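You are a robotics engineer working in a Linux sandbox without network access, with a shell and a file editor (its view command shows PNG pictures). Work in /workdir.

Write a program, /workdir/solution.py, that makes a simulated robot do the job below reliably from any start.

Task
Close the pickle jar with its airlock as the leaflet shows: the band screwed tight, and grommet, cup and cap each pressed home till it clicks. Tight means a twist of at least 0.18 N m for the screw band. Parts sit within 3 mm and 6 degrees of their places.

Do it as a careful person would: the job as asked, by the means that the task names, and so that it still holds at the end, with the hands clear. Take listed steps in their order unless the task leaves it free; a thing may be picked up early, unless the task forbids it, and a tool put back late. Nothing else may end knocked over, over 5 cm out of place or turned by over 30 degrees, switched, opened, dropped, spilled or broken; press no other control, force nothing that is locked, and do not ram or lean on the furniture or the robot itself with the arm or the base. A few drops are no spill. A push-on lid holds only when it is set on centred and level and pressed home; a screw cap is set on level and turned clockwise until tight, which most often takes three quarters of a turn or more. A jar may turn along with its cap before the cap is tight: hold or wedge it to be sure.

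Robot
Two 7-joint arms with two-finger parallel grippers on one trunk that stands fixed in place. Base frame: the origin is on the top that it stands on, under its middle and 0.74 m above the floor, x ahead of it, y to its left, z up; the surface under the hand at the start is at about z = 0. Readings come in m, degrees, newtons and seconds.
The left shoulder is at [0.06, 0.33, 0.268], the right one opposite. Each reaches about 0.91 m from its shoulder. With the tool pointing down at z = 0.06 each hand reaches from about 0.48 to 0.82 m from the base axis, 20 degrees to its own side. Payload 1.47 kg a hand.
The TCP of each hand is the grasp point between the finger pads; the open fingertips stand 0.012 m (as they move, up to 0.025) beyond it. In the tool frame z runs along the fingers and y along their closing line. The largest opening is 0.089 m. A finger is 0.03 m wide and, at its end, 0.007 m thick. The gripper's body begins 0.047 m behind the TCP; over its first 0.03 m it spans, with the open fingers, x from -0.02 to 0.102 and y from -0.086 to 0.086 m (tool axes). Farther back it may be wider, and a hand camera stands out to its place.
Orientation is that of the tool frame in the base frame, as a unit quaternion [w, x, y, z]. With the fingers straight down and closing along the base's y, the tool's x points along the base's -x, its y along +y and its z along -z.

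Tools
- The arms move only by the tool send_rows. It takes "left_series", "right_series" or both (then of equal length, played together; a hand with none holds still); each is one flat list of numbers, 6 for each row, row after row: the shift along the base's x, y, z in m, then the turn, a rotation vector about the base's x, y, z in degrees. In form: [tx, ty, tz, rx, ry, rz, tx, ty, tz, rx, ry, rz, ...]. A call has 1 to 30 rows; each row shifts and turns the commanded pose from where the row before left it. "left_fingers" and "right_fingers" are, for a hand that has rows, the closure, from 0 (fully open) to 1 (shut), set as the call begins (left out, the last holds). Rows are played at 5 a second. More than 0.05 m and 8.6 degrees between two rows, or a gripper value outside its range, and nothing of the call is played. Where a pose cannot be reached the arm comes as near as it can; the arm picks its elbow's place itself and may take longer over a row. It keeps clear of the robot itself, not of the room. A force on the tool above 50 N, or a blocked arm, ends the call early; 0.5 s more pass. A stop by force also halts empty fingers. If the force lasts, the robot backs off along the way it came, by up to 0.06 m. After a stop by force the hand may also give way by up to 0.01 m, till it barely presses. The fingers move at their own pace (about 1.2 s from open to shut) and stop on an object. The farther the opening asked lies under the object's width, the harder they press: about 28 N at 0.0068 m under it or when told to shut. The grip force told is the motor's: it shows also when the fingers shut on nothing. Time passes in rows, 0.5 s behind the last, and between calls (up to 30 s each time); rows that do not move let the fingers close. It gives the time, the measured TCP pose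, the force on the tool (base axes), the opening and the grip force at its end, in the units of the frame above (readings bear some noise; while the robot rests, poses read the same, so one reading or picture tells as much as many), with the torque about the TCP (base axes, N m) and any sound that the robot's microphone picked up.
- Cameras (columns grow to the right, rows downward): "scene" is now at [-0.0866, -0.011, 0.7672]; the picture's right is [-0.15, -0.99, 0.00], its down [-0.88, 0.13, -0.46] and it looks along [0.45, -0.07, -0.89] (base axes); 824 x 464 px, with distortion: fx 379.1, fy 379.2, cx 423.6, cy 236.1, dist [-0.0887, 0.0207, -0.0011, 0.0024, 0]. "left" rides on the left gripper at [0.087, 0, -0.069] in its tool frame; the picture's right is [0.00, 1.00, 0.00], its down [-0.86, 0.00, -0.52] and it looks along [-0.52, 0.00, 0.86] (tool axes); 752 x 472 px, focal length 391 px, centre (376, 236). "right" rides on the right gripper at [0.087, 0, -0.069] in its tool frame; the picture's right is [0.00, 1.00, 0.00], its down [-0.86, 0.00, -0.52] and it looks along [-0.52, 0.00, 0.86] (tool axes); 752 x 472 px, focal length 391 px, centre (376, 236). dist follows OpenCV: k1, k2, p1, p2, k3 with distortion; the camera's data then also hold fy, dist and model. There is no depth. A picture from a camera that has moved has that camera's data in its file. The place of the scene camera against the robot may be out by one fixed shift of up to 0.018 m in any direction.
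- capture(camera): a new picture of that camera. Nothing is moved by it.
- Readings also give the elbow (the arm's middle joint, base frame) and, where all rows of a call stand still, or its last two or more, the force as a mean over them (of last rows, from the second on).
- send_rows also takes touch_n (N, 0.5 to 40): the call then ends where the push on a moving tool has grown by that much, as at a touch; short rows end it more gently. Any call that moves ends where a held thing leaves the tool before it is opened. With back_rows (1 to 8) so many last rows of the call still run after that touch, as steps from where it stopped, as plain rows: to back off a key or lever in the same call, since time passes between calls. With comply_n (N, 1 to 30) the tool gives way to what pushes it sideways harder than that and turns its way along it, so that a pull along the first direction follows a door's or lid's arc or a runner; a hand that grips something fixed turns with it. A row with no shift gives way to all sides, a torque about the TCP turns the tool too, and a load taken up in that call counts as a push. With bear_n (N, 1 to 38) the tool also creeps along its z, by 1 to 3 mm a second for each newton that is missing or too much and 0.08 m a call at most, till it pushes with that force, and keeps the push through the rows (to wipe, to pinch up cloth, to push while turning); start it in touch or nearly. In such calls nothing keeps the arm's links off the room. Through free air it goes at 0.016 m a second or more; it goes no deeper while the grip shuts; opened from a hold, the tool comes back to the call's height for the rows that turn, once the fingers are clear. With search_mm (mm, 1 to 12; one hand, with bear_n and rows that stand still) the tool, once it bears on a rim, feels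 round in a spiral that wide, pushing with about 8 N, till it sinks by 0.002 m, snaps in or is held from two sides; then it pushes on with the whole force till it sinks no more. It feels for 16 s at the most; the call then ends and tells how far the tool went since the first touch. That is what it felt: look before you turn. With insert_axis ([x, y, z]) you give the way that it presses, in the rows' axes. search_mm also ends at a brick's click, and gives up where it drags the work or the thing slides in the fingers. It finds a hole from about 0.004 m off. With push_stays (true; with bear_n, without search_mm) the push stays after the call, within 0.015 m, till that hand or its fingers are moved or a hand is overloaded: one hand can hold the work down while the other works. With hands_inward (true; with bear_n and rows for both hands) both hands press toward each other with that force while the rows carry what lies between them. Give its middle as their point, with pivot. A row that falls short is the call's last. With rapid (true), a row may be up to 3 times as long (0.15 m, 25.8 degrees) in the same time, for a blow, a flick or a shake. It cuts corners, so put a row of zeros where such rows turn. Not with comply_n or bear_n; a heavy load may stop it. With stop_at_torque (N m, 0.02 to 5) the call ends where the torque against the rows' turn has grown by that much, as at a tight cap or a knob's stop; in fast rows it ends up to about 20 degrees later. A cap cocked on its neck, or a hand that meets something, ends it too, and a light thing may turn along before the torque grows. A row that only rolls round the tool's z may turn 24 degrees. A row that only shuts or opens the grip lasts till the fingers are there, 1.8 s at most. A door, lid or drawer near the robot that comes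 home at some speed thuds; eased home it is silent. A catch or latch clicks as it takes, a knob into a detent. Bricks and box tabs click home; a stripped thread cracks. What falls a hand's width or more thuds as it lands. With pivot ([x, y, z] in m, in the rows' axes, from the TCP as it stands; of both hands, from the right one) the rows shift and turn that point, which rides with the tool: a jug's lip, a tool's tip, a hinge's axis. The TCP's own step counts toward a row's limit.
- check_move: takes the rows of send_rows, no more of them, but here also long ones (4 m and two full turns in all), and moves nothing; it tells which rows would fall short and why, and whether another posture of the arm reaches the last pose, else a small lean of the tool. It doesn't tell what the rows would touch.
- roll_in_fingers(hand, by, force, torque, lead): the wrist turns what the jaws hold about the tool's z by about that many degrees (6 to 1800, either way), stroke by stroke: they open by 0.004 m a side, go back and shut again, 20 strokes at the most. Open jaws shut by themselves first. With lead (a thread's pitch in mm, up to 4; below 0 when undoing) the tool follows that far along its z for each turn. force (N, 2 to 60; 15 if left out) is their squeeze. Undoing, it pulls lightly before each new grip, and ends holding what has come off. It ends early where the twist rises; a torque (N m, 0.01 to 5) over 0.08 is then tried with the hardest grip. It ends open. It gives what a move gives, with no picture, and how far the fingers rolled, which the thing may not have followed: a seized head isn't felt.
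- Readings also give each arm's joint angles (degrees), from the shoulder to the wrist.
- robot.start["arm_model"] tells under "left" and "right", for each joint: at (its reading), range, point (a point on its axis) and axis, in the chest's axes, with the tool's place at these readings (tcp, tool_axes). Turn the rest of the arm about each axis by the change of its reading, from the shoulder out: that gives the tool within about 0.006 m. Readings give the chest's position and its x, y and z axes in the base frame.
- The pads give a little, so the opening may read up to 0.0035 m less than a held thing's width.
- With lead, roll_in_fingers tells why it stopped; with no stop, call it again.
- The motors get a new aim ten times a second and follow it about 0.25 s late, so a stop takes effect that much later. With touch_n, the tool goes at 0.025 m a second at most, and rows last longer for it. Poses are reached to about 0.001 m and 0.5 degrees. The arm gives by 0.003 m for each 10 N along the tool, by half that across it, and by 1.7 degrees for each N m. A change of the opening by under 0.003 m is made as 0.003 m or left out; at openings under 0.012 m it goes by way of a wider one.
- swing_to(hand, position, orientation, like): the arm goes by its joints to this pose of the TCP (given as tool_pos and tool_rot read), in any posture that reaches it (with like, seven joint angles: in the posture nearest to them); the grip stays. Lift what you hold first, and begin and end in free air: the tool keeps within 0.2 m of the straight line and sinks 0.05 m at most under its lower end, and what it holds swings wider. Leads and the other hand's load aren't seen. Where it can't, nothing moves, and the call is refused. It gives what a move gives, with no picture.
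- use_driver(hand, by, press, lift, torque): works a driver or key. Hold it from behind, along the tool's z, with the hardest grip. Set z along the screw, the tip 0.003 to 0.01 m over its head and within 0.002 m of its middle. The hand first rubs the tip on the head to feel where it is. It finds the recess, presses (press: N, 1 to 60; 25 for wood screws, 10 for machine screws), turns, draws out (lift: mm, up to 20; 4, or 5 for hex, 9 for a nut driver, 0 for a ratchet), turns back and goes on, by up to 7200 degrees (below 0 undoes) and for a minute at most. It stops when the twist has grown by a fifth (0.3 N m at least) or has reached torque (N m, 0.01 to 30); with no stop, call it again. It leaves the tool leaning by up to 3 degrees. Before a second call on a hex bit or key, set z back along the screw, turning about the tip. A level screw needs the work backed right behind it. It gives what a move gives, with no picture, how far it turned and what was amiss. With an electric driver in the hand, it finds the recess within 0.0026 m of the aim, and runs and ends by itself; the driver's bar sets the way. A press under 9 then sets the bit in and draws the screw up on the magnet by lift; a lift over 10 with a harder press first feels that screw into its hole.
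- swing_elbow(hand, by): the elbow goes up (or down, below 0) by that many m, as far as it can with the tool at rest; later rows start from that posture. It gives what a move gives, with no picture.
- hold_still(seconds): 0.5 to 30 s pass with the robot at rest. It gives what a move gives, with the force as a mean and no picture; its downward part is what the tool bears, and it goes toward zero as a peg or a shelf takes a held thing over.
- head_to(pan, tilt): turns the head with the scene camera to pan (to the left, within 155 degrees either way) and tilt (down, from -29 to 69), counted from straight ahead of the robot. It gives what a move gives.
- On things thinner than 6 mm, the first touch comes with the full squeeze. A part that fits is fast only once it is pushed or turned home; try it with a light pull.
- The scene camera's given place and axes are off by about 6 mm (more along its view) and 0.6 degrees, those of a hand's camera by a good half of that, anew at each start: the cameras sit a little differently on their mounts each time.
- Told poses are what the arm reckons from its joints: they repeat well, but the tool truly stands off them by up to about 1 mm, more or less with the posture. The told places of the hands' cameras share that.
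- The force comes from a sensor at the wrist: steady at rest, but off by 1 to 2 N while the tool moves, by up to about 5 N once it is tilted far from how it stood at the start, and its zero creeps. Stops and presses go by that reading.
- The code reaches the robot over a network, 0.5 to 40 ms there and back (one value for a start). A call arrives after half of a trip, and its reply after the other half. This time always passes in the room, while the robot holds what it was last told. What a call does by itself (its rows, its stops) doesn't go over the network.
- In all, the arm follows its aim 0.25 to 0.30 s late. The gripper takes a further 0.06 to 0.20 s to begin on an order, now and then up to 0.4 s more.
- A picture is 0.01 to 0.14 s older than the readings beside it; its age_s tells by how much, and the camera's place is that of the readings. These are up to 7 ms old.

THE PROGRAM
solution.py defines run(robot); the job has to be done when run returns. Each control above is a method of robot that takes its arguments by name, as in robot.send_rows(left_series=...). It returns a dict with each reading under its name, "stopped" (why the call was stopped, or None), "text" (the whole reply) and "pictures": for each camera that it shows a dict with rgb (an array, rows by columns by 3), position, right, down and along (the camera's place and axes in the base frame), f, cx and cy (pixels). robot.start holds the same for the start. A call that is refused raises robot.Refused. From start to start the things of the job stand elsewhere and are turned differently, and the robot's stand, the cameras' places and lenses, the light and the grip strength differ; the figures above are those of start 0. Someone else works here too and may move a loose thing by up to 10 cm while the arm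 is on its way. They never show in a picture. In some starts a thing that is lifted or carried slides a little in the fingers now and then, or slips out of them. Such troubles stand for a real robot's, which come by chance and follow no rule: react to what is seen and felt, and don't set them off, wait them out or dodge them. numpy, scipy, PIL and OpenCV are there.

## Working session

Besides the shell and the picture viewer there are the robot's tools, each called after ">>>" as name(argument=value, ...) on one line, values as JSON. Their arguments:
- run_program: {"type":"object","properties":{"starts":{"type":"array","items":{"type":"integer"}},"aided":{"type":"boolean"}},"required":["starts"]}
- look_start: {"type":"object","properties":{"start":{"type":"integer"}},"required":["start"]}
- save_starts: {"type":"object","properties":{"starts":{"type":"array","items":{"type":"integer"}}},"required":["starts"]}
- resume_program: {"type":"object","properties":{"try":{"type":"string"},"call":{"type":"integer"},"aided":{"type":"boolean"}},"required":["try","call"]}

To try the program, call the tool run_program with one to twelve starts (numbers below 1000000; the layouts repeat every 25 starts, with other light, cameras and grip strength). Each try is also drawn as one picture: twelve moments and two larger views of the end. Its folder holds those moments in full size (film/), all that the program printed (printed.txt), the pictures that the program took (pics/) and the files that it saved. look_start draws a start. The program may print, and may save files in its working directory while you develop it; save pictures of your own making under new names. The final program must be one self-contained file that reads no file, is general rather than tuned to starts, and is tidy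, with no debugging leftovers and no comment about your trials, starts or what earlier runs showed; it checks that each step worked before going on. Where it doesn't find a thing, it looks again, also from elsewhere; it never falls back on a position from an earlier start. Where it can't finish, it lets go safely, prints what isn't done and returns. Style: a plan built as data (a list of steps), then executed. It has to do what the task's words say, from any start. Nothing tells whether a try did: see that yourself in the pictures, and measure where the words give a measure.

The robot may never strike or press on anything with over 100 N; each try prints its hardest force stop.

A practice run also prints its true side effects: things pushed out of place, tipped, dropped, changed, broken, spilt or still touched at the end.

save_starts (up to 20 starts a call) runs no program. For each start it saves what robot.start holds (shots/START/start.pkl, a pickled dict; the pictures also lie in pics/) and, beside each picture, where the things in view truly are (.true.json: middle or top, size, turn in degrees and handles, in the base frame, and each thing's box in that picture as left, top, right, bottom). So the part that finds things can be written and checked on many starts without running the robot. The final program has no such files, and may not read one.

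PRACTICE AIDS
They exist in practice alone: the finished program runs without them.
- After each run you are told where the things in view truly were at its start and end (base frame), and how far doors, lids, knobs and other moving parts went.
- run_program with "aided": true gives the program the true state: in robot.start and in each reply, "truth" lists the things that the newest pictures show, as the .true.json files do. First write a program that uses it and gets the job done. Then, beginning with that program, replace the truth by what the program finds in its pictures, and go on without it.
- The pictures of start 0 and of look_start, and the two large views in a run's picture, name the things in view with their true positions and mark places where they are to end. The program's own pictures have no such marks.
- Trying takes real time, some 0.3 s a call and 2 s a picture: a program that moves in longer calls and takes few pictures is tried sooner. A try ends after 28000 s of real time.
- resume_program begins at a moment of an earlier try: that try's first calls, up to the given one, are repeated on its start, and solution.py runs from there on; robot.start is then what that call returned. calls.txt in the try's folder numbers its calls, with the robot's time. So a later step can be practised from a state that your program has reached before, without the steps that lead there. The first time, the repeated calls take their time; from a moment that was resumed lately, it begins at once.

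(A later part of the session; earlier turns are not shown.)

```bash
cd /workdir; cat src/d_rig.py src/e_scene.py src/f_arms.py
```

```text
# ----------------------------------------------------------------------------------------------
# The robot's controls
# ----------------------------------------------------------------------------------------------
class Setback(Exception):
    """A step did not go as planned; it may be tried anew."""


def as_list(values):
    return [float(v) for v in np.ravel(values)]


class Rig:
    """Calls the robot and keeps its latest readings."""

    def __init__(self, robot):
        self.robot = robot
        self.state = dict(robot.start)
        self.aim = {}      # the commanded pose of each hand, where it is known
        self.snaps = 0     # how many clicks have been heard

    def call(self, control, **arguments):
        self.aim.pop(arguments.get("hand"), None)
        reply = getattr(self.robot, control)(**arguments)
        self.state.update(reply)
        self.snaps += any(sound in str(reply.get("heard")) for sound in ("snap", "click"))
        return reply

    def pose(self, hand):
        w, x, y, z = self.state[hand + "_tool_rot"]
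        return Pose(np.array(self.state[hand + "_tool_pos"]), Rotation.from_quat([x, y, z, w]).as_matrix())

    def posture(self, hand):
        return np.radians(self.state[hand + "_joint angles"])

    def width(self, hand):
        return self.state[hand + "_width"]

    def force(self, hand):
        return np.array(self.state[hand + "_force"])

    def moment(self, hand):
        return np.array(self.state[hand + "_moment"])

    def squeeze(self, hand):
        return self.state[hand + "_gripper_force"]

    def rows(self, hand, rows, width=None, **options):
        """Plays rows; tells why they were stopped, or None."""
        if width is not None:
            options[hand + "_fingers"] = float(np.clip(1 - width / OPEN, 0, 1))
        self.aim.pop(hand, None)
        return self.call("send_rows", **{hand + "_series": as_list(rows)}, **options)["stopped"]

    def line(self, hand, goal, step=0.025, **options):
        now = self.aim.get(hand, self.pose(hand))
        shift, spin = goal.p - now.p, np.degrees(to_rotvec(goal.R @ now.R.T))
        count = min(int(max(norm(shift) / step, norm(spin) / 7)) + 1, 30)
        stopped = self.rows(hand, np.tile(np.r_[shift, spin] / count, (count, 1)), **options)
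        if not stopped and norm(self.pose(hand).p - goal.p) < 2 * MM:
            self.aim[hand] = goal
        return stopped

    def stay(self, hand, count=1, width=None, **options):
        return self.rows(hand, np.zeros((count, 6)), width, **options)

    def fingers(self, hand, width):
        aim = self.aim.get(hand)
        if not self.stay(hand, 1, width) and aim:
            self.aim[hand] = aim

    def swing(self, hand, q, splits=3):
        """Swings to a posture, in halves if the whole is refused; tells whether the arm is in it."""
        pose = tool_pose(hand, q)
        x, y, z, w = Rotation.from_matrix(pose.R).as_quat()
        try:
            stopped = self.call("swing_to", hand=hand, position=as_list(pose.p), orientation=as_list([w, x, y, z]),
                                like=as_list(np.degrees(q)))["stopped"]
        except self.robot.Refused:
            half = (self.posture(hand) + q) / 2
            return splits > 0 and self.swing(hand, half, splits - 1) and self.swing(hand, q, splits - 1)
        if stopped:
            raise Setback(f"the {hand} arm was stopped on its way: {stopped}")
        self.aim[hand] = pose
        strays = norm(arm_balls(hand, self.posture(hand))[0] - arm_balls(hand, q)[0])
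        return strays[ARM_BALLS[:, 0] > 1].max() < 0.05

    def swing_through(self, hand, route):
        """Follows a route in pieces short enough for the arm to keep to it."""
        for goal in route:
            start = self.posture(hand)
            pieces = int(np.abs(goal - start)[:6].max() / 0.9) + 1
            if not all(self.swing(hand, start + (goal - start) * k / pieces) for k in range(1, pieces + 1)):
                return False
        return True


# ----------------------------------------------------------------------------------------------
# What stands where
# ----------------------------------------------------------------------------------------------
STANCES = [UP, -UP] + [turn(heading(a), tilt) @ UP for tilt, step in ((25, 45), (55, 40), (90, 20), (125, 30), (155, 45))
                       for a in range(0, 360, step)]
UPRIGHT = (.01, .01, .01)


def within_work_area(points):
    return (points[..., 0] > -0.12) & (points[..., 0] < 0.7) & (np.abs(points[..., 1]) < 0.8)


def crossing_point(sightings, level):
    """The point nearest to some lines of sight (picture, pixel), and loosely to a level."""
    A, b = 0.02 * np.outer(UP, UP), 0.02 * level * UP
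    for picture, pixel in sightings:
        ray = picture.rays(pixel)
        side = np.eye(3) - np.outer(ray, ray)
        A, b = A + side, b + side @ picture.camera.p
    return np.linalg.solve(A, b)


def level_crosswise(pose):
    """The same pose of a round part, turned about its axis so that its y is level."""
    y = np.cross(UP, pose.axis) if 1 < pose.tilt < 179 else EY - pose.axis[1] * pose.axis
    return Pose(pose.p, np.c_[np.cross(unit(y), pose.axis), unit(y), pose.axis])


class Scene:
    """The places of the jar, the loose parts and the things round them, as last seen."""

    def __init__(self):
        self.jar, self.jar_is_sure = None, False
        self.leaflet, self.boards = [], []
        self.loose = {}     # the poses of parts that are not on their seats
        self.lost = {}      # where parts that have gone were last
        self.mounted = {}   # the heights of the parts on the jar

    def on_jar(self, height):
        return Pose(self.jar.p + height * UP, self.jar.R)

    def neck(self):
        return Body(NECK, self.on_jar(JAR_HEIGHT - NECK.height / 2))

    def stack(self, see_through=False):
        return [self.neck()] + [Body(part.shape, self.on_jar(height)) for part, height in self.mounted.items()
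                                if not (see_through and part.clear)]

    def bodies(self, without=None, see_through=False):
        """Everything that a hand may run into; or, seeing through what is clear, everything that hides."""
        loose = [Body(part.shape, pose) for part, pose in self.loose.items()
                 if part is not without and not (see_through and part.clear)]
        jar = [Body(JAR, self.jar)] + self.stack(see_through)[see_through:] if self.jar else []
        return self.leaflet + self.boards + loose + jar

    def obstacles(self, without=None):
        unseen = [ALL_LOW_THINGS] * (self.jar is None) + [ANY_LEAFLET] * (not self.leaflet)
        return self.bodies(without) + FIXTURES + unseen

    def tower(self):
        """The jar's neck and all that is on it, as one body."""
        feet = [(body.pose.p[2] - body.shape.height / 2) / MM for body in self.stack()]
        shape = Solid(*[(inner, outer, round(bottom + foot - min(feet), 1), round(top + foot - min(feet), 1))
                        for body, foot in zip(self.stack(), feet) for inner, outer, bottom, top in body.shape.given])
        return Body(shape, self.on_jar(min(feet) * MM + shape.height / 2 - self.jar.p[2]))

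    def screens(self, without=None):
        return self.bodies(without, see_through=True)

    def floor_under(self, points):
        """Height of the table or board under each point."""
        level = np.zeros(len(points))
        for board in self.boards:
            if board.shape is BOARD:
                level[board.distance(points * [1, 1, 0] + board.pose.p[2] * UP) < 0] = 2 * BOARD.half[2]
        return level

    def candidates(self, pictures, colour, extent, level, screens):
        """Places where a colour shows, the ones seen in most pictures first, each with those pictures."""
        sightings = [(picture, pixel, picture.on_level(pixel, level)) for picture in pictures
                     for pixel in picture.spots(colour, extent, level)]
        sightings = [s for s in sightings if within_work_area(s[2]) and s[0].shows(s[2][None], screens)[0]]
        groups = []
        for sighting in sightings:
            group = next((g for g in groups if norm(g[0][2] - sighting[2]) < 0.012 + extent / 3
                          and all(s[0] is not sighting[0] for s in g)), None)
            groups.append([sighting]) if group is None else group.append(sighting)
        groups.sort(key=len, reverse=True)
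        return [(crossing_point([s[:2] for s in group], level), [s[0] for s in group]) for group in groups]

    def find_leaflet(self, pictures):
        """Finds the edge on which the leaflet's front stands, and sets up its two sheets behind that."""
        points = [np.zeros((0, 3))]
        for picture in pictures:
            paper = cv2.morphologyEx(np.uint8(picture.mask(PAPER_COLOUR)), cv2.MORPH_CLOSE, np.ones((5, 5), np.uint8))
            for contour in cv2.findContours(paper, cv2.RETR_EXTERNAL, cv2.CHAIN_APPROX_NONE)[0]:
                if cv2.contourArea(contour) > 1500:
                    rim = picture.on_level(contour[::3, 0], 0)
                    rim = rim[(rim[:, 0] > 0.2) & within_work_area(rim)]
                    points.append(rim[picture.coloured(rim - 0.008 * EX, TABLE_COLOUR)])
        points = np.vstack(points)
        if len(points) < 30:
            return
        tallies = [(np.convolve(np.histogram(points @ heading(a), np.arange(-0.6, 1.2, 0.002))[0], [1, 1, 1], "same"), a)
                   for a in range(-50, 51)]
        tally, bearing = max(tallies, key=lambda t: t[0].max())
        front, out, along = -0.599 + 0.002 * tally.argmax(), heading(bearing), heading(bearing + 90)
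        first, last = np.percentile(points[np.abs(points @ out - front) < 0.004] @ along, [1, 99])
        width = max(2 * LEAFLET_WIDTH - (last - first), last - first)
        lean = np.degrees(np.arctan2(LEAFLET_DEPTH / 2, LEAFLET_HEIGHT))
        sheet = Block(0.004, width, np.hypot(LEAFLET_DEPTH / 2, LEAFLET_HEIGHT))
        middle = (front + LEAFLET_DEPTH / 2) * out + (first + last) / 2 * along + LEAFLET_HEIGHT / 2 * UP
        self.leaflet = [Body(sheet, Pose(middle - side * LEAFLET_DEPTH / 4 * out, turn(UP, bearing) @ turn(EY, side * lean)))
                        for side in (1, -1)]

    def find_boards(self, pictures):
        """Finds the pale boards in a view from above that is pieced together from the pictures."""
        step, top = 0.004, 2 * BOARD.half[2]
        grid = np.stack(np.meshgrid(np.arange(0, 0.55, step), np.arange(-0.74, 0.74, step), [top]), -1)[:, :, 0]
        points, votes = grid.reshape(-1, 3), 0
        for picture in pictures:
            votes = votes + picture.shows(points, self.screens()) * (2 * picture.coloured(points, BOARD_COLOUR) - 1.0)
        wood = np.float32(np.sign(votes)).reshape(grid.shape[:2])
        offsets = np.stack(np.meshgrid(*[np.arange(-46, 47) * step] * 2, [0]), -1)[:, :, 0]
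        responses = []
        for bearing in range(0, 180, 3):
            depth = BOARD.distance(offsets @ turn(UP, bearing))
            inside, around = depth < 0, (depth >= 0) & (depth < 0.016)
            kernel = np.float32(inside / inside.sum() - around / around.sum())
            responses.append(cv2.filter2D(wood, -1, kernel, borderType=cv2.BORDER_CONSTANT))
        responses, self.boards = np.array(responses), []
        while responses.max() > 0.8 and len(self.boards) < 6:
            k, row, column = np.unravel_index(responses.argmax(), responses.shape)
            board = Body(BOARD, Pose(grid[row, column] - top / 2 * UP, turn(UP, 3 * k)))
            responses[:, board.distance(grid) < 0.03] = 0
            board.pose = fit(board, pictures, leeway((8, 8, .1), (.01, .01, 3)), self.screens(), 5 * MM).pose
            self.boards.append(board)
            for side in (1, -1):
                socket = Body(SOCKET, board.pose @ standing([side * SOCKET_OFFSET, 0, (top + SOCKET.height) / 2]))
                seen = fit(socket, pictures, leeway((2, 2, 3), (.01, .01, .01)), self.screens(), 5 * MM, 1.5 * MM)
                if seen.support > 0.5 and self.colour_share(Body(SOCKET, seen.pose), BOARD_COLOUR, pictures, []) > 0.4:
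                    self.boards.append(socket)

    def find_jar(self, pictures):
        """Finds the jar by its colour, then its outline and its neck; tells whether it did."""
        screens, best = self.leaflet, None
        for place, showing in self.candidates(pictures, JAR_COLOUR, 0.125, 0.07, screens)[:4]:
            for bearing in range(0, 90, 15):
                seen = fit(Body(JAR, Pose(place * [1, 1, 0], turn(UP, bearing))), showing[:3],
                           leeway((15, 15, .1), (.01, .01, 10)), screens, 16 * MM)
                if best is None or seen.merit > best.merit:
                    best = seen
        if best is None or best.support < 0.45:
            return False
        self.jar = best.pose
        return True

    def fit_tower(self, pictures, wobble=0.8 * MM):
        """Sets the jar's place by its neck and what is on it, if they show near where they should."""
        tower = self.tower()
        seen = fit(tower, pictures, leeway((6, 6, 1), UPRIGHT), self.leaflet, 8 * MM, wobble)
        if seen.count < 60 or seen.support < 0.45:
            return False
        self.jar, self.jar_is_sure = self.jar.shifted((seen.pose.p - tower.pose.p) * [1, 1, 0]), True
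        return True

    def update_jar(self, pictures):
        """Confirms the jar where it was or finds it elsewhere; notes if there is a doubt."""
        before, should_show = self.jar, False
        if not pictures or before and self.fit_tower(pictures):
            return
        if before:
            seen = fit(Body(JAR, before), pictures, leeway((3, 3, .1), (.01, .01, 5)), self.leaflet, 5 * MM)
            should_show = seen.count > 60
            if should_show and seen.support > 0.45:
                return
        found = self.find_jar(pictures)
        if not (found and self.fit_tower(pictures)):
            self.jar = before or self.jar
            self.jar_is_sure &= not (found or should_show)

    @staticmethod
    def colour_share(body, colour, pictures, screens):
        core = body.pose.to_world(body.shape.core)
        found = np.concatenate([picture.coloured(core, colour)[picture.shows(core, screens)] for picture in pictures])
        return found.mean() if len(found) > 5 else 0.0

    def looks_right(self, part, seen, pictures, screens, support=0.5):
        return (seen.support > support and seen.count > 20
                and self.colour_share(Body(part.shape, seen.pose), part.colour, pictures, screens) > 0.3)

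    def find_part(self, part, pictures, near=None):
        """Fits a part in any stance to the patches of its colour, on the table or on the jar."""
        screens, best = self.screens(part), None
        found = self.candidates(pictures, part.colour, part.shape.extent, 0.017, screens)
        if self.jar:
            found += [c for c in self.candidates(pictures, part.colour, part.shape.extent, part.seat, screens)
                      if norm((c[0] - self.jar.p)[:2]) < 0.06]
        if near is not None:
            found.sort(key=lambda c: norm(c[0] - near))
        for place, showing in found[:5]:
            showing = sorted(showing, key=lambda picture: norm(picture.camera.p - place))[:3]
            seen = self.best_stance(part, place, showing, screens)
            if self.looks_right(part, seen, showing, screens) and (best is None or seen.merit > best.merit):
                best = seen
                if best.support > 0.66:
                    break
        return best

    def best_stance(self, part, place, pictures, screens):
        ranked = []
        for axis in STANCES:
            body = Body(part.shape, standing(place, axis) @ standing(-part.shape.middle))
            outlines = [Outline(body, picture, screens) for picture in pictures]
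            merit = sum(o.best_shift(4 * MM / o.picture.pixel_size(place))[1] for o in outlines if len(o) > 8)
            ranked.append((merit + (abs(axis[2]) == 1), body))
        ranked.sort(key=lambda r: -r[0])
        fits = [fit(body, pictures, leeway((6, 6, 6), (15, 15, .01)), screens, 5 * MM) for _, body in ranked[:8]]
        fits.sort(key=lambda seen: -seen.merit)
        fits = [fit(Body(part.shape, pose), pictures, leeway((4, 4, 4), (10, 10, .01)), screens, 2 * MM)
                for seen in fits[:2] for pose in (seen.pose, seen.pose @ Pose(2 * part.shape.middle, TOOL_DOWN))]
        return max(fits, key=lambda seen: seen.merit - 40 * seen.count * max(self.unrest(part, seen.pose) - 4 * MM, 0))

    def unrest(self, part, pose):
        """How far a part at a pose would float above what is under it, or be sunk into it."""
        hull = Body(part.shape, pose).hull()
        return abs(min([hull[:, 2].min()] + [body.distance(hull).min() for body in self.bodies(part)]))

    def refit(self, part, pose, pictures):
        """Fits a part near a pose, flat on the table or a board if it nearly is; None if it isn't there."""
        start, slack = level_crosswise(pose), leeway((2, 2, 2), (3, 3, .01))
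        spin, tilt = start.inverse() @ pose, 90 * round(pose.tilt / 90)
        flat = start.turned(align(pose.axis, unit(pose.axis * ([1, 1, 0] if tilt == 90 else UP))))
        lift = self.floor_under(pose.p[None])[0] - Body(part.shape, flat).hull()[:, 2].min()
        if abs(pose.tilt - tilt) < 6 and abs(lift) < 5 * MM:
            start = flat.shifted(lift * UP)
            slack = leeway((.3, 3, 3), (4, .1, .01)) if tilt == 90 else leeway((3, 3, .3), UPRIGHT)
        screens = self.screens(part)
        seen = fit(Body(part.shape, start), pictures, slack, screens, 5 * MM, swell=0.2 * MM)
        return seen.pose @ spin if self.looks_right(part, seen, pictures, screens, 0.38) else None

    def update_part(self, part, pictures):
        seen = pictures and self.find_part(part, pictures, self.loose[part].p if part in self.loose else None)
        if seen:
            self.loose[part] = self.refit(part, seen.pose, pictures) or seen.pose
        return bool(seen)

    def review(self, pictures, but):
        """Looks for the loose parts that these pictures should show and do not."""
        for part, pose in list(self.loose.items()):
            body, screens = Body(part.shape, pose), self.screens(part)
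            showing = [picture for picture in pictures if picture.shows(body.hull(), screens).mean() > 0.6]
            if part is not but and showing and self.colour_share(body, part.colour, showing, screens) < 0.2:
                self.update_part(part, pictures)

    def is_seated(self, part, pose):
        off = pose.p - self.on_jar(self.mounted.get(part, part.seat)).p
        return norm(off[:2]) < 2.6 * MM and abs(off[2]) < 2.4 * MM and pose.tilt < 5.5

    def mount(self, part):
        self.loose.pop(part, None)
        self.mounted[part] = part.seat

    def unmount(self, part):
        """Notes that a part, and so all that came after it, may not be on its seat."""
        for later in PARTS[PARTS.index(part):]:
            if later in self.mounted:
                self.loose[later] = self.on_jar(self.mounted.pop(later))


# ----------------------------------------------------------------------------------------------
# Moving the arms
# ----------------------------------------------------------------------------------------------
PARKED = np.radians([-90, -18, 0, 112, 0, 86, 0])


@dataclass
class Load:
    """A part in the hand."""
    part: Part
    hold: Pose      # the part in the tool's axes; its y lies along the closing line
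    width: float    # its width where it is gripped, unsqueezed
    closed: float   # the fingers' opening on it

    def shape(self):
        return Solid(*self.part.shape.given, squash=self.closed / self.width if self.part.squeeze < 1 else 1)

    def balls(self):
        points = self.hold.to_world(self.shape().hull[::2])
        return np.c_[points, np.full(len(points), MM)]


class Arms:
    """Moves one arm at a time round the things of the scene, while the other is parked."""

    def __init__(self, rig, scene):
        self.rig, self.scene = rig, scene
        self.rng = np.random.default_rng(0)
        self.hand, self.load = "left", None

    def space(self, hand=None, without=None):
        hand = hand or self.hand
        other = self.rig.posture(OTHER[hand]) if hand == self.hand else PARKED
        return Space(hand, [body.distance for body in self.scene.obstacles(without)], other)

    def pose(self):
        return self.rig.pose(self.hand)

    def posture(self):
        return self.rig.posture(self.hand)

    def balls(self):
        balls = hand_balls(self.rig.width(self.hand))
        return np.vstack([balls, self.load.balls()]) if self.load else balls

    def grips(self, closed):
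        return self.rig.squeeze(self.hand) > 3 and abs(self.rig.width(self.hand) - closed) < 0.004

    def check_load(self):
        if self.load and not self.grips(self.load.closed):
            part, self.load = self.load.part, None
            self.scene.lost[part] = self.pose().p
            raise Setback(f"the {part.name} has slipped out of the fingers")

    def switch_to(self, hand):
        if hand != self.hand:
            self.park()
            self.hand = hand

    def park(self):
        if np.abs(self.posture() - PARKED).max() > 0.2 and not self.travel(PARKED):
            raise Setback(f"the {self.hand} arm finds no way to its rest")

    def travel(self, goal):
        """Swings to a posture, planning anew where the arm strays; tells whether it got there."""
        for _ in range(3):
            route = self.space().route(self.posture(), goal, self.balls(), self.rng)
            if route is None:
                return False
            try:
                arrived = self.rig.swing_through(self.hand, route)
            finally:
                self.check_load()
            if arrived:
                return True
        return False

    def can_glide(self, goal, without=None, margin=0.0):
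        return self.space(without=without).line(self.posture(), goal, self.balls(), margin) is not None

    def glide(self, goal, step=0.025, **options):
        """Moves the tool in a straight line; tells whether a touch ended the move."""
        if self.space().line(self.posture(), goal, NO_BALLS) is None:
            raise Setback(f"the {self.hand} arm has no room for a straight move")
        stopped = self.rig.line(self.hand, goal, step, **options)
        self.check_load()
        if not (stopped and "touch_n" in options) and norm(self.pose().p - goal.p) > 4 * MM:
            raise Setback(f"the {self.hand} hand fell short: {stopped}")
        return bool(stopped)

    def rise_to(self, level, way=UP):
        """Goes along a way till the hand and its load are above a level, as far as there is room."""
        balls = self.balls()
        need = level - (self.pose().to_world(balls[:, :3])[:, 2] - balls[:, 3]).min()
        for length in np.linspace(need, 0, 6)[:-1] if need > 2 * MM else ():
            goal = self.pose().shifted(way * length)
            if self.can_glide(goal):
                self.glide(goal)
                break
```

```bash
cd /workdir; cat src/g_look.py src/h_grasp.py
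```

```text
# ----------------------------------------------------------------------------------------------
# Looking
# ----------------------------------------------------------------------------------------------
SURVEY = (("left", 0.0), ("left", 0.22), ("left", 0.45), ("right", -0.55), ("right", -0.33), ("right", -0.1))


def aimed(target, bearing, slant, distance):
    """The tool's pose from which its camera looks at a point, slanting from the vertical toward a bearing."""
    R = turn(UP, bearing) @ turn(EY, angle_between(NOMINAL_MOUNT.axis, UP) - slant) @ TOOL_DOWN
    return Pose(target - R @ (NOMINAL_MOUNT.p + distance * NOMINAL_MOUNT.axis), R)


class Eyes:
    """Takes the hands' cameras to good places and keeps the scene up to date."""

    def __init__(self, arms):
        self.arms, self.rig, self.scene = arms, arms.rig, arms.scene
        self.mounts = {hand: (NOMINAL_MOUNT, 0.0) for hand in HANDS}
        self.casts = {}

    def own_screens(self, hand, q):
        other = self.rig.posture(OTHER[hand]) if hand == self.arms.hand else PARKED
        balls = np.vstack([whole_arm(hand, q)[:len(ARM_BALLS)], whole_arm(OTHER[hand], other), MAST_BALLS])
        return [Body(Balls(balls), standing([0, 0, 0]))]

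    def load_screen(self, tool):
        load = self.arms.load
        return [Body(load.shape(), tool @ load.hold)] if load else []

    def view(self, hand, tool, q):
        return View(tool, self.mounts[hand][0], self.rig.width(hand), self.rig.robot.start["pictures"][hand],
                    self.own_screens(hand, q) + self.load_screen(tool))

    def picture(self, of_load=False):
        hand, tool = self.arms.hand, self.arms.pose()
        shot, width = self.rig.robot.capture(camera=hand)["pictures"][hand], self.rig.width(hand)
        if hand not in self.casts:
            self.casts[hand] = Picture(shot, tool.p, NOMINAL_MOUNT, width).colour_cast()
        if self.mounts[hand][1] < 0.9 and width > 0.06 and not self.arms.load:
            measured = measure_mount(Picture(shot, tool.p, NOMINAL_MOUNT, width))
            self.mounts[hand] = max(self.mounts[hand], measured, key=lambda mount: mount[1])
        screens = self.own_screens(hand, self.arms.posture()) + ([] if of_load else self.load_screen(tool))
        return Picture(shot, tool.p, self.mounts[hand][0], width, screens, self.casts[hand])

    def free_hands(self):
        return (self.arms.hand,) if self.arms.load else HANDS

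    def standpoints(self, hand, poses):
        """Cost, pose and posture for those of some poses that a hand can take with room to spare."""
        space, near = self.arms.space(hand), self.rig.posture(hand)
        balls = self.arms.balls() if hand == self.arms.hand else hand_balls(OPEN)
        return [(cost + 0.4 * (hand != self.arms.hand), pose, q) for pose in poses if space.tool_gap(pose, balls) > 0.012
                for cost, q in space.postures(pose, near, 1) if cost < 4]

    def go_and_look(self, hand, q):
        self.arms.switch_to(hand)
        return self.picture() if self.arms.travel(q) else None

    def overlook(self, hand, place, bearing=0.0):
        """A wide picture of the table round a place, if the hand can get to take one."""
        poses = [aimed(place, bearing + more, slant, 0.42) for more in (0, -40, 40) for slant in (12, 25)]
        for _, _, q in (self.standpoints(hand, poses[:1]) + sorted(self.standpoints(hand, poses[1:]), key=first))[:3]:
            picture = self.go_and_look(hand, q)
            if picture:
                return [picture]
        return []

    def survey(self, anew=False):
        """Looks over the whole table, from other places if it is done anew, and notes what stands where."""
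        pictures = []
        for hand, y in SURVEY if self.arms.hand == "left" else SURVEY[::-1]:
            if hand in self.free_hands():
                x, aside, bearing = self.arms.rng.uniform([0.08, -0.1, -70], [0.42, 0.1, 70]) if anew else (0.29, 0, 0)
                pictures += self.overlook(hand, np.array([x, y + aside, 0]), bearing)
        scene = self.scene
        if not scene.leaflet:
            scene.find_leaflet(pictures)
        scene.update_jar(pictures)
        if len(scene.boards) < 3:
            scene.find_boards(pictures)
        for part in PARTS:
            if part not in scene.mounted and not (self.arms.load and self.arms.load.part is part):
                scene.update_part(part, pictures)

    def look_at(self, body, screens, count=2, distance=0.26):
        """Pictures of a body from clearly different sides."""
        options = []
        for hand in self.free_hands():
            poses = [aimed(body.pose.p, bearing, slant, distance) for bearing in range(0, 360, 30) for slant in (10, 28, 44)]
            options += [(cost, hand, q, self.view(hand, pose, q)) for cost, pose, q in self.standpoints(hand, poses)]
        if not options:
            return []
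        shown = np.array([len(Outline(body, view, screens)) for *_, view in options])
        costs = np.array([cost for cost, *_ in options]) + 3 * (1 - shown / max(shown.max(), 1))
        costs += self.arms.rng.uniform(0, 0.15, len(costs))
        pictures = []
        for _ in range(min(count + 3, len(options))):
            k = costs.argmin()
            costs[k] = np.inf
            picture = self.go_and_look(*options[k][1:3])
            if picture:
                pictures.append(picture)
                if len(pictures) == count:
                    break
                apart = np.array([angle_between(view.camera.axis, picture.camera.axis) for *_, view in options])
                costs += 4 * np.maximum(0, 1 - apart / 45) + np.array([hand != self.arms.hand for _, hand, *_ in options])
        return pictures

    def locate_jar(self):
        """Makes sure of the jar's place."""
        scene = self.scene
        for attempt in range(5):
            if scene.jar and attempt < 2:
                before, scene.jar_is_sure = scene.jar, False
                scene.update_jar(self.look_at(scene.tower(), scene.leaflet, distance=0.26 + 0.06 * attempt))
                if scene.jar_is_sure and norm(scene.jar.p - before.p) < 0.03:
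                    return
            else:
                self.survey(anew=True)
                if scene.jar_is_sure:
                    return
        raise Setback("the jar is not to be seen")

    def locate(self, part):
        """The pose of a loose part, from near by; it is searched for if it isn't where it was."""
        scene = self.scene
        for attempt in range(6):
            if part in scene.loose:
                before = scene.loose[part]
                pictures = self.look_at(Body(part.shape, before), scene.screens(part), 2 + (before.tilt > 10 or attempt > 0))
                scene.update_jar(pictures)
                if scene.update_part(part, pictures) and norm(scene.loose[part].p - before.p) < 0.025:
                    scene.review(pictures, part)
                    if not scene.jar_is_sure:
                        self.locate_jar()
                    return scene.loose[part]
                if scene.loose[part] is before:
                    scene.lost[part] = scene.loose.pop(part).p
            elif part in scene.lost:
                place = scene.lost.pop(part) * [1, 1, 0]
                hand = self.arms.hand
                scene.update_part(part, self.overlook(hand, place, -40) + self.overlook(hand, place, 40))
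            else:
                self.survey(anew=True)
        raise Setback(f"the {part.name} is not to be seen")

    def peer_at(self, body, screens):
        """Pictures of a body under the hand from its left and right; the tool is shifted but not turned."""
        arms, home = self.arms, self.arms.pose()
        space, balls, q = arms.space(), arms.balls(), arms.posture()
        side = unit(home.R[:, 1] * [1, 1, 0])
        ahead, pictures = np.cross(side, UP), []
        for sign in (1, -1):
            options = []
            for x, y, z in product(np.arange(-0.12, 0.13, 0.03), (0.045, 0.025), (0, 0.03, 0.06)):
                pose = home.shifted(x * ahead + sign * y * side + z * UP)
                view = View(pose, self.mounts[arms.hand][0], self.rig.width(arms.hand),
                            self.rig.robot.start["pictures"][arms.hand], self.load_screen(pose))
                steepness = unit(view.camera.p - body.pose.p)[2]
                options.append((len(Outline(body, view, screens)) * min(steepness, 0.85) * (0.7 + 7 * y), pose))
            for merit, pose in sorted(options, key=first, reverse=True)[:25]:
                there = merit > 5 and space.line(q, pose, balls, 0.008)
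                if there and arms.can_glide(pose, margin=0.008) and space.line(there[0], home, balls):
                    arms.glide(pose)
                    pictures.append(self.picture())
                    break
        return pictures

    def measure_hold(self):
        """Sees how the load lies between the fingers."""
        load, picture = self.arms.load, self.picture(of_load=True)
        shape, expected = load.shape(), picture.tool @ load.hold
        swell = 0.25 * MM if load.part.squeeze == 1 else 0.6 * MM
        seen = fit(Body(shape, expected), [picture], leeway((1, .5, 1.5), (.01, .2, .01)), swell=swell)
        slid = max((fit(Body(shape, expected.shifted(-drop * UP)), [picture], leeway((3, .5, 5), (.01, 8, .01)),
                        reach=6 * MM, swell=swell) for drop in (0, 0.005, 0.012)), key=lambda result: result.merit)
        if slid.support > seen.support + 0.07:
            seen = slid
        if seen.support > 0.35:
            load.hold = picture.tool.inverse() @ seen.pose
        return seen.support > 0.35


# ----------------------------------------------------------------------------------------------
# Choosing how to take a part, so that it can also be set on the jar
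# ----------------------------------------------------------------------------------------------
HOVER = 0.055      # how far over its grasp the hand stops to look
LET_GO = 0.005     # how much the fingers open to let go
SPINS = range(0, 360, 15)


@dataclass
class Grasp:
    tool: Pose      # in the part's axes
    width: float
    cost: float


@dataclass
class Pick:
    cost: float
    hand: str
    grasp: Grasp
    pose: Pose          # the part's, turned about its axis to suit the grasp
    opening: float
    posture: np.ndarray


def grasps(part, lean):
    """Ways to hold a part with the fingers leaning from its axis by some degrees, the firmest first."""
    shape, R, found = part.shape, turn(EY, lean) @ TOOL_DOWN, {}
    for rank, (bottom, top, radius) in enumerate(part.grips):
        width, wall = 2 * radius * MM, np.outer(np.arange(bottom + .1, top, .2) * MM - shape.height / 2, UP)
        tip, balls = fingertip(width), hand_balls(width + 3 * MM)
        for anchor, aside, deep in product(wall[::-30], (0, -6, 6, -11, 11), (2.5, 4, 5.5, 7, 8.5, 10, 11.5, 14, 17)):
            tool = Pose(anchor - R @ [aside * MM, 0, tip - deep * MM], R)
            x, _, z = tool.to_local(wall).T
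            held = (np.abs(x) < 13 * MM) & (z < tip - MM) & (z > tip - 28 * MM)
            length, key = 0.2 * held.sum(), (rank, *np.round(tool.p / (1.2 * MM)))
            if length < min(4.5, 0.55 * (top - bottom)) or key in found:
                continue
            if (shape.distance(tool.to_world(balls[:, :3])) - balls[:, 3]).min() > 1.2 * MM:
                wanted = min(top - bottom, max(9, 0.33 * (top - bottom)))
                cost = 0.8 * rank + 2 * max(0, 1 - length / wanted) + 30 * abs(x[held].mean())
                found[key] = Grasp(tool, width, cost + 3 * norm(wall[held].mean(0) - shape.middle))
    return sorted(found.values(), key=lambda grasp: grasp.cost)


def way_off(tool):
    """The way along the pads that is nearest to straight up."""
    return unit(UP - tool.R[2, 1] * tool.R[:, 1])


class Planner:
    def __init__(self, arms):
        self.arms, self.rig, self.scene = arms, arms.rig, arms.scene

    def fall(self, part, tool, width):
        """How far above its seat a part must be let go for the fingers to stay off the jar; None if too far."""
        balls = np.vstack([finger_balls(w) for w in np.linspace(part.squeeze * width, width + LET_GO, 2 + 3 * (part.squeeze < .5))]
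                          + [BODY_BALLS])
        falls = np.arange(0, part.may_fall + 1e-6, 0.4 * MM if part.may_fall < 0.005 else MM)
        points = (self.scene.on_jar(part.seat) @ tool).to_world(balls[:, :3]) + falls[:, None, None] * UP
        gaps = np.min([body.distance(points) - balls[:, 3] for body in self.scene.stack()], (0, 2))
        clear = np.flatnonzero(gaps < 0.9 * MM).max(initial=-1) + 1
        return falls[clear] if clear < len(falls) else None

    def ways_onto(self, hand, place, tool, rise, balls, spins=SPINS[::2]):
        """Cost, pose and first posture of the ways to bring a tool, given in a place's axes, down on that place."""
        space, found = self.arms.space(hand), []
        for spin in spins:
            goal = place.turned(turn(UP, spin)) @ tool
            way = space.way_down(goal, rise * UP, balls, self.rig.posture(hand))
            if way:
                found.append((way[0], goal, way[1]))
        return sorted(found, key=first)

    def placings(self, hand, part, tool, width, fall=0.0):
        balls = hand_balls(width + LET_GO)
        return self.ways_onto(hand, self.scene.on_jar(part.seat + fall), tool, part.sinks - fall + 0.025, balls)

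    def clear_grasps(self, part, pose, lean, handicap):
        """For each turn about a part's axis, the best grasp with room round it: cost, grasp, part's pose, opening."""
        poses = [level_crosswise(pose) @ Pose(np.zeros(3), turn(UP, spin)) for spin in SPINS]
        R = turn(EY, lean) @ TOOL_DOWN
        poses = [p for p in poses if (p.R @ R)[2, 2] < -0.25 and abs(p.R[2, 1]) < 0.6]
        if not poses:
            return []
        near = [body for body in self.scene.obstacles(part) if body.distance(pose.p) < 0.2]
        space = Space(self.arms.hand, [body.distance for body in near], PARKED)
        best = [(np.inf,)] * len(poses)
        rated = [(grasp.cost + extra, grasp) for grasp in grasps(part, lean) if (extra := handicap(grasp)) is not None]
        for rating, grasp in sorted(rated, key=first)[:100]:
            if all(rating >= entry[0] for entry in best):
                break
            tools = [p @ grasp.tool for p in poses]
            closed = finger_balls(part.squeeze * grasp.width)
            shut_gaps = space.gap(np.array([tool.to_world(closed[:, :3]) for tool in tools]), closed[:, 3])
            for spare in (0.009, 0.005, 0.003) if shut_gaps.max() > 2 * MM else ():
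                balls = hand_balls(grasp.width + 2 * spare)
                gaps = space.gap(np.array([tool.to_world(balls[:, :3]) for tool in tools]), balls[:, 3])
                for k, gap in enumerate(np.minimum(gaps, shut_gaps)):
                    cost = rating + 100 * max(0, 0.005 - gap) + 60 * (0.009 - spare)
                    if gap > 2 * MM and cost < best[k][0]:
                        best[k] = cost, grasp, poses[k], grasp.width + 2 * spare
        return [entry for entry in best if len(entry) > 1]

    def picks(self, part, pose, handicap, sequel):
        """Ways to pick a part up, the best first.

        `handicap(grasp)` and `sequel(hand, grasp, pose)` are the costs of what is to follow, or None if it can't.
        """
        def awkwardness(lean):
            return 1.5 * (lean != 0) + (lean / 64) ** 2 + (min(abs(abs(lean) - pose.tilt), 90) / 64) ** 2

        found, spaces = [], {hand: self.arms.space(hand) for hand in HANDS}
        for lean in sorted(range(-165, 181, 15), key=awkwardness):
            if found and awkwardness(lean) + 0.9 > min(pick.cost for pick in found):
                break
            for cost, grasp, spun, opening in self.clear_grasps(part, pose, lean, handicap):
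                tool = spun @ grasp.tool
                for hand, space in spaces.items():
                    way = space.way_down(tool, HOVER * way_off(tool), hand_balls(opening), self.rig.posture(hand), [.04] * 2)
                    after = sequel(hand, grasp, spun) if way else None
                    if after is not None:
                        total = awkwardness(lean) + cost + way[0] + after + 0.2 * (hand != self.arms.hand)
                        found.append(Pick(total, hand, grasp, spun, opening, way[1]))
        return sorted(found, key=lambda pick: pick.cost)

    def picks_for_jar(self, part, pose):
        known = {}

        def handicap(grasp):
            fall = self.fall(part, grasp.tool, grasp.width)
            return None if fall is None else 30 * fall

        def sequel(hand, grasp, _):
            key = hand, grasp.tool.R.tobytes()
            if key not in known:
                known[key] = self.placings(hand, part, grasp.tool, grasp.width, self.fall(part, grasp.tool, grasp.width))
            return known[key][0][0] if known[key] else None

        return self.picks(part, pose, handicap, sequel)

    def layings(self, hand, part, tool, width):
        """Cost, pose and first posture of ways to lay a part on a free spot, as nearly at rest as may be."""
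        space, balls = self.arms.space(hand), hand_balls(width + LET_GO)
        spots = np.array(list(product(np.arange(0.14, 0.5, 0.02), np.arange(-0.5, 0.51, 0.02), [0.008])))
        room = np.min([body.distance(spots) for body in self.scene.obstacles(part)], 0)
        reach = np.array([norm((spots - SHOULDER[side])[:, :2]) for side in HANDS])
        merit, places = 20 * np.minimum(room, 0.09) - np.abs(reach - 0.38).max(0), []
        for _ in range(5):
            places.append(spots[merit.argmax()] * [1, 1, 0])
            merit[norm(spots - places[-1]) < 0.08] = -np.inf
        for off in range(0, 91, 15):
            found = []
            for tilt in {sign * (part.rests + more) for sign in (1, -1) for more in (off, -off)}:
                lying = Pose(np.zeros(3), turn(tool.R[:, 1], tilt))
                lift = MM - Body(part.shape, lying).hull()[:, 2].min()
                low = ((lying @ tool).to_world(balls[:, :3])[:, 2] - balls[:, 3]).min()
                if low + lift > -0.004:
                    held = lying.shifted(max(lift, 3 * MM - low) * UP) @ tool
                    found += [way for place in places for way in self.ways_onto(hand, standing(place), held, 0.06, balls)
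                              if space.tool_gap(way[1], balls) > 2 * MM]
            if found:
                return sorted(found, key=first)
        return []

    def picks_for_table(self, part, pose):
        """Ways to pick up a part that can't go on the jar as it lies, so as to lay it down better."""
        def handicap(grasp):
            lean = angle_between(grasp.tool.axis, -UP)
            return max(0, abs(lean - part.rests) - 50) / 10

        return self.picks(part, pose, handicap, lambda hand, grasp, _: 0.0)

    def sweep(self, hand, q, opening):
        """How far, up to 170 degrees, a hand can turn clockwise where it is."""
        space, balls, pose = self.arms.space(hand), hand_balls(opening), tool_pose(hand, q)
        for angle in range(10, 180, 10):
            moved = space.line(q, pose.turned(turn(UP, -angle)), balls, 0.008)
            if not moved or not within_limits(moved[0], np.radians(6)):
                return angle - 10
            q = moved[0]
        return 170

    def strokes(self, hand, part, tool, opening):
        """Ways down on a part on the jar, those that leave most room for turning it first."""
        ways = self.ways_onto(hand, self.scene.on_jar(self.scene.mounted[part]), tool, 0.04, hand_balls(opening))
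        sweeps = [self.sweep(hand, q, opening) for *_, q in ways]
        return sorted([(cost + 250 / sweep, goal, q) for (cost, goal, q), sweep in zip(ways, sweeps) if sweep > 50], key=first)
```

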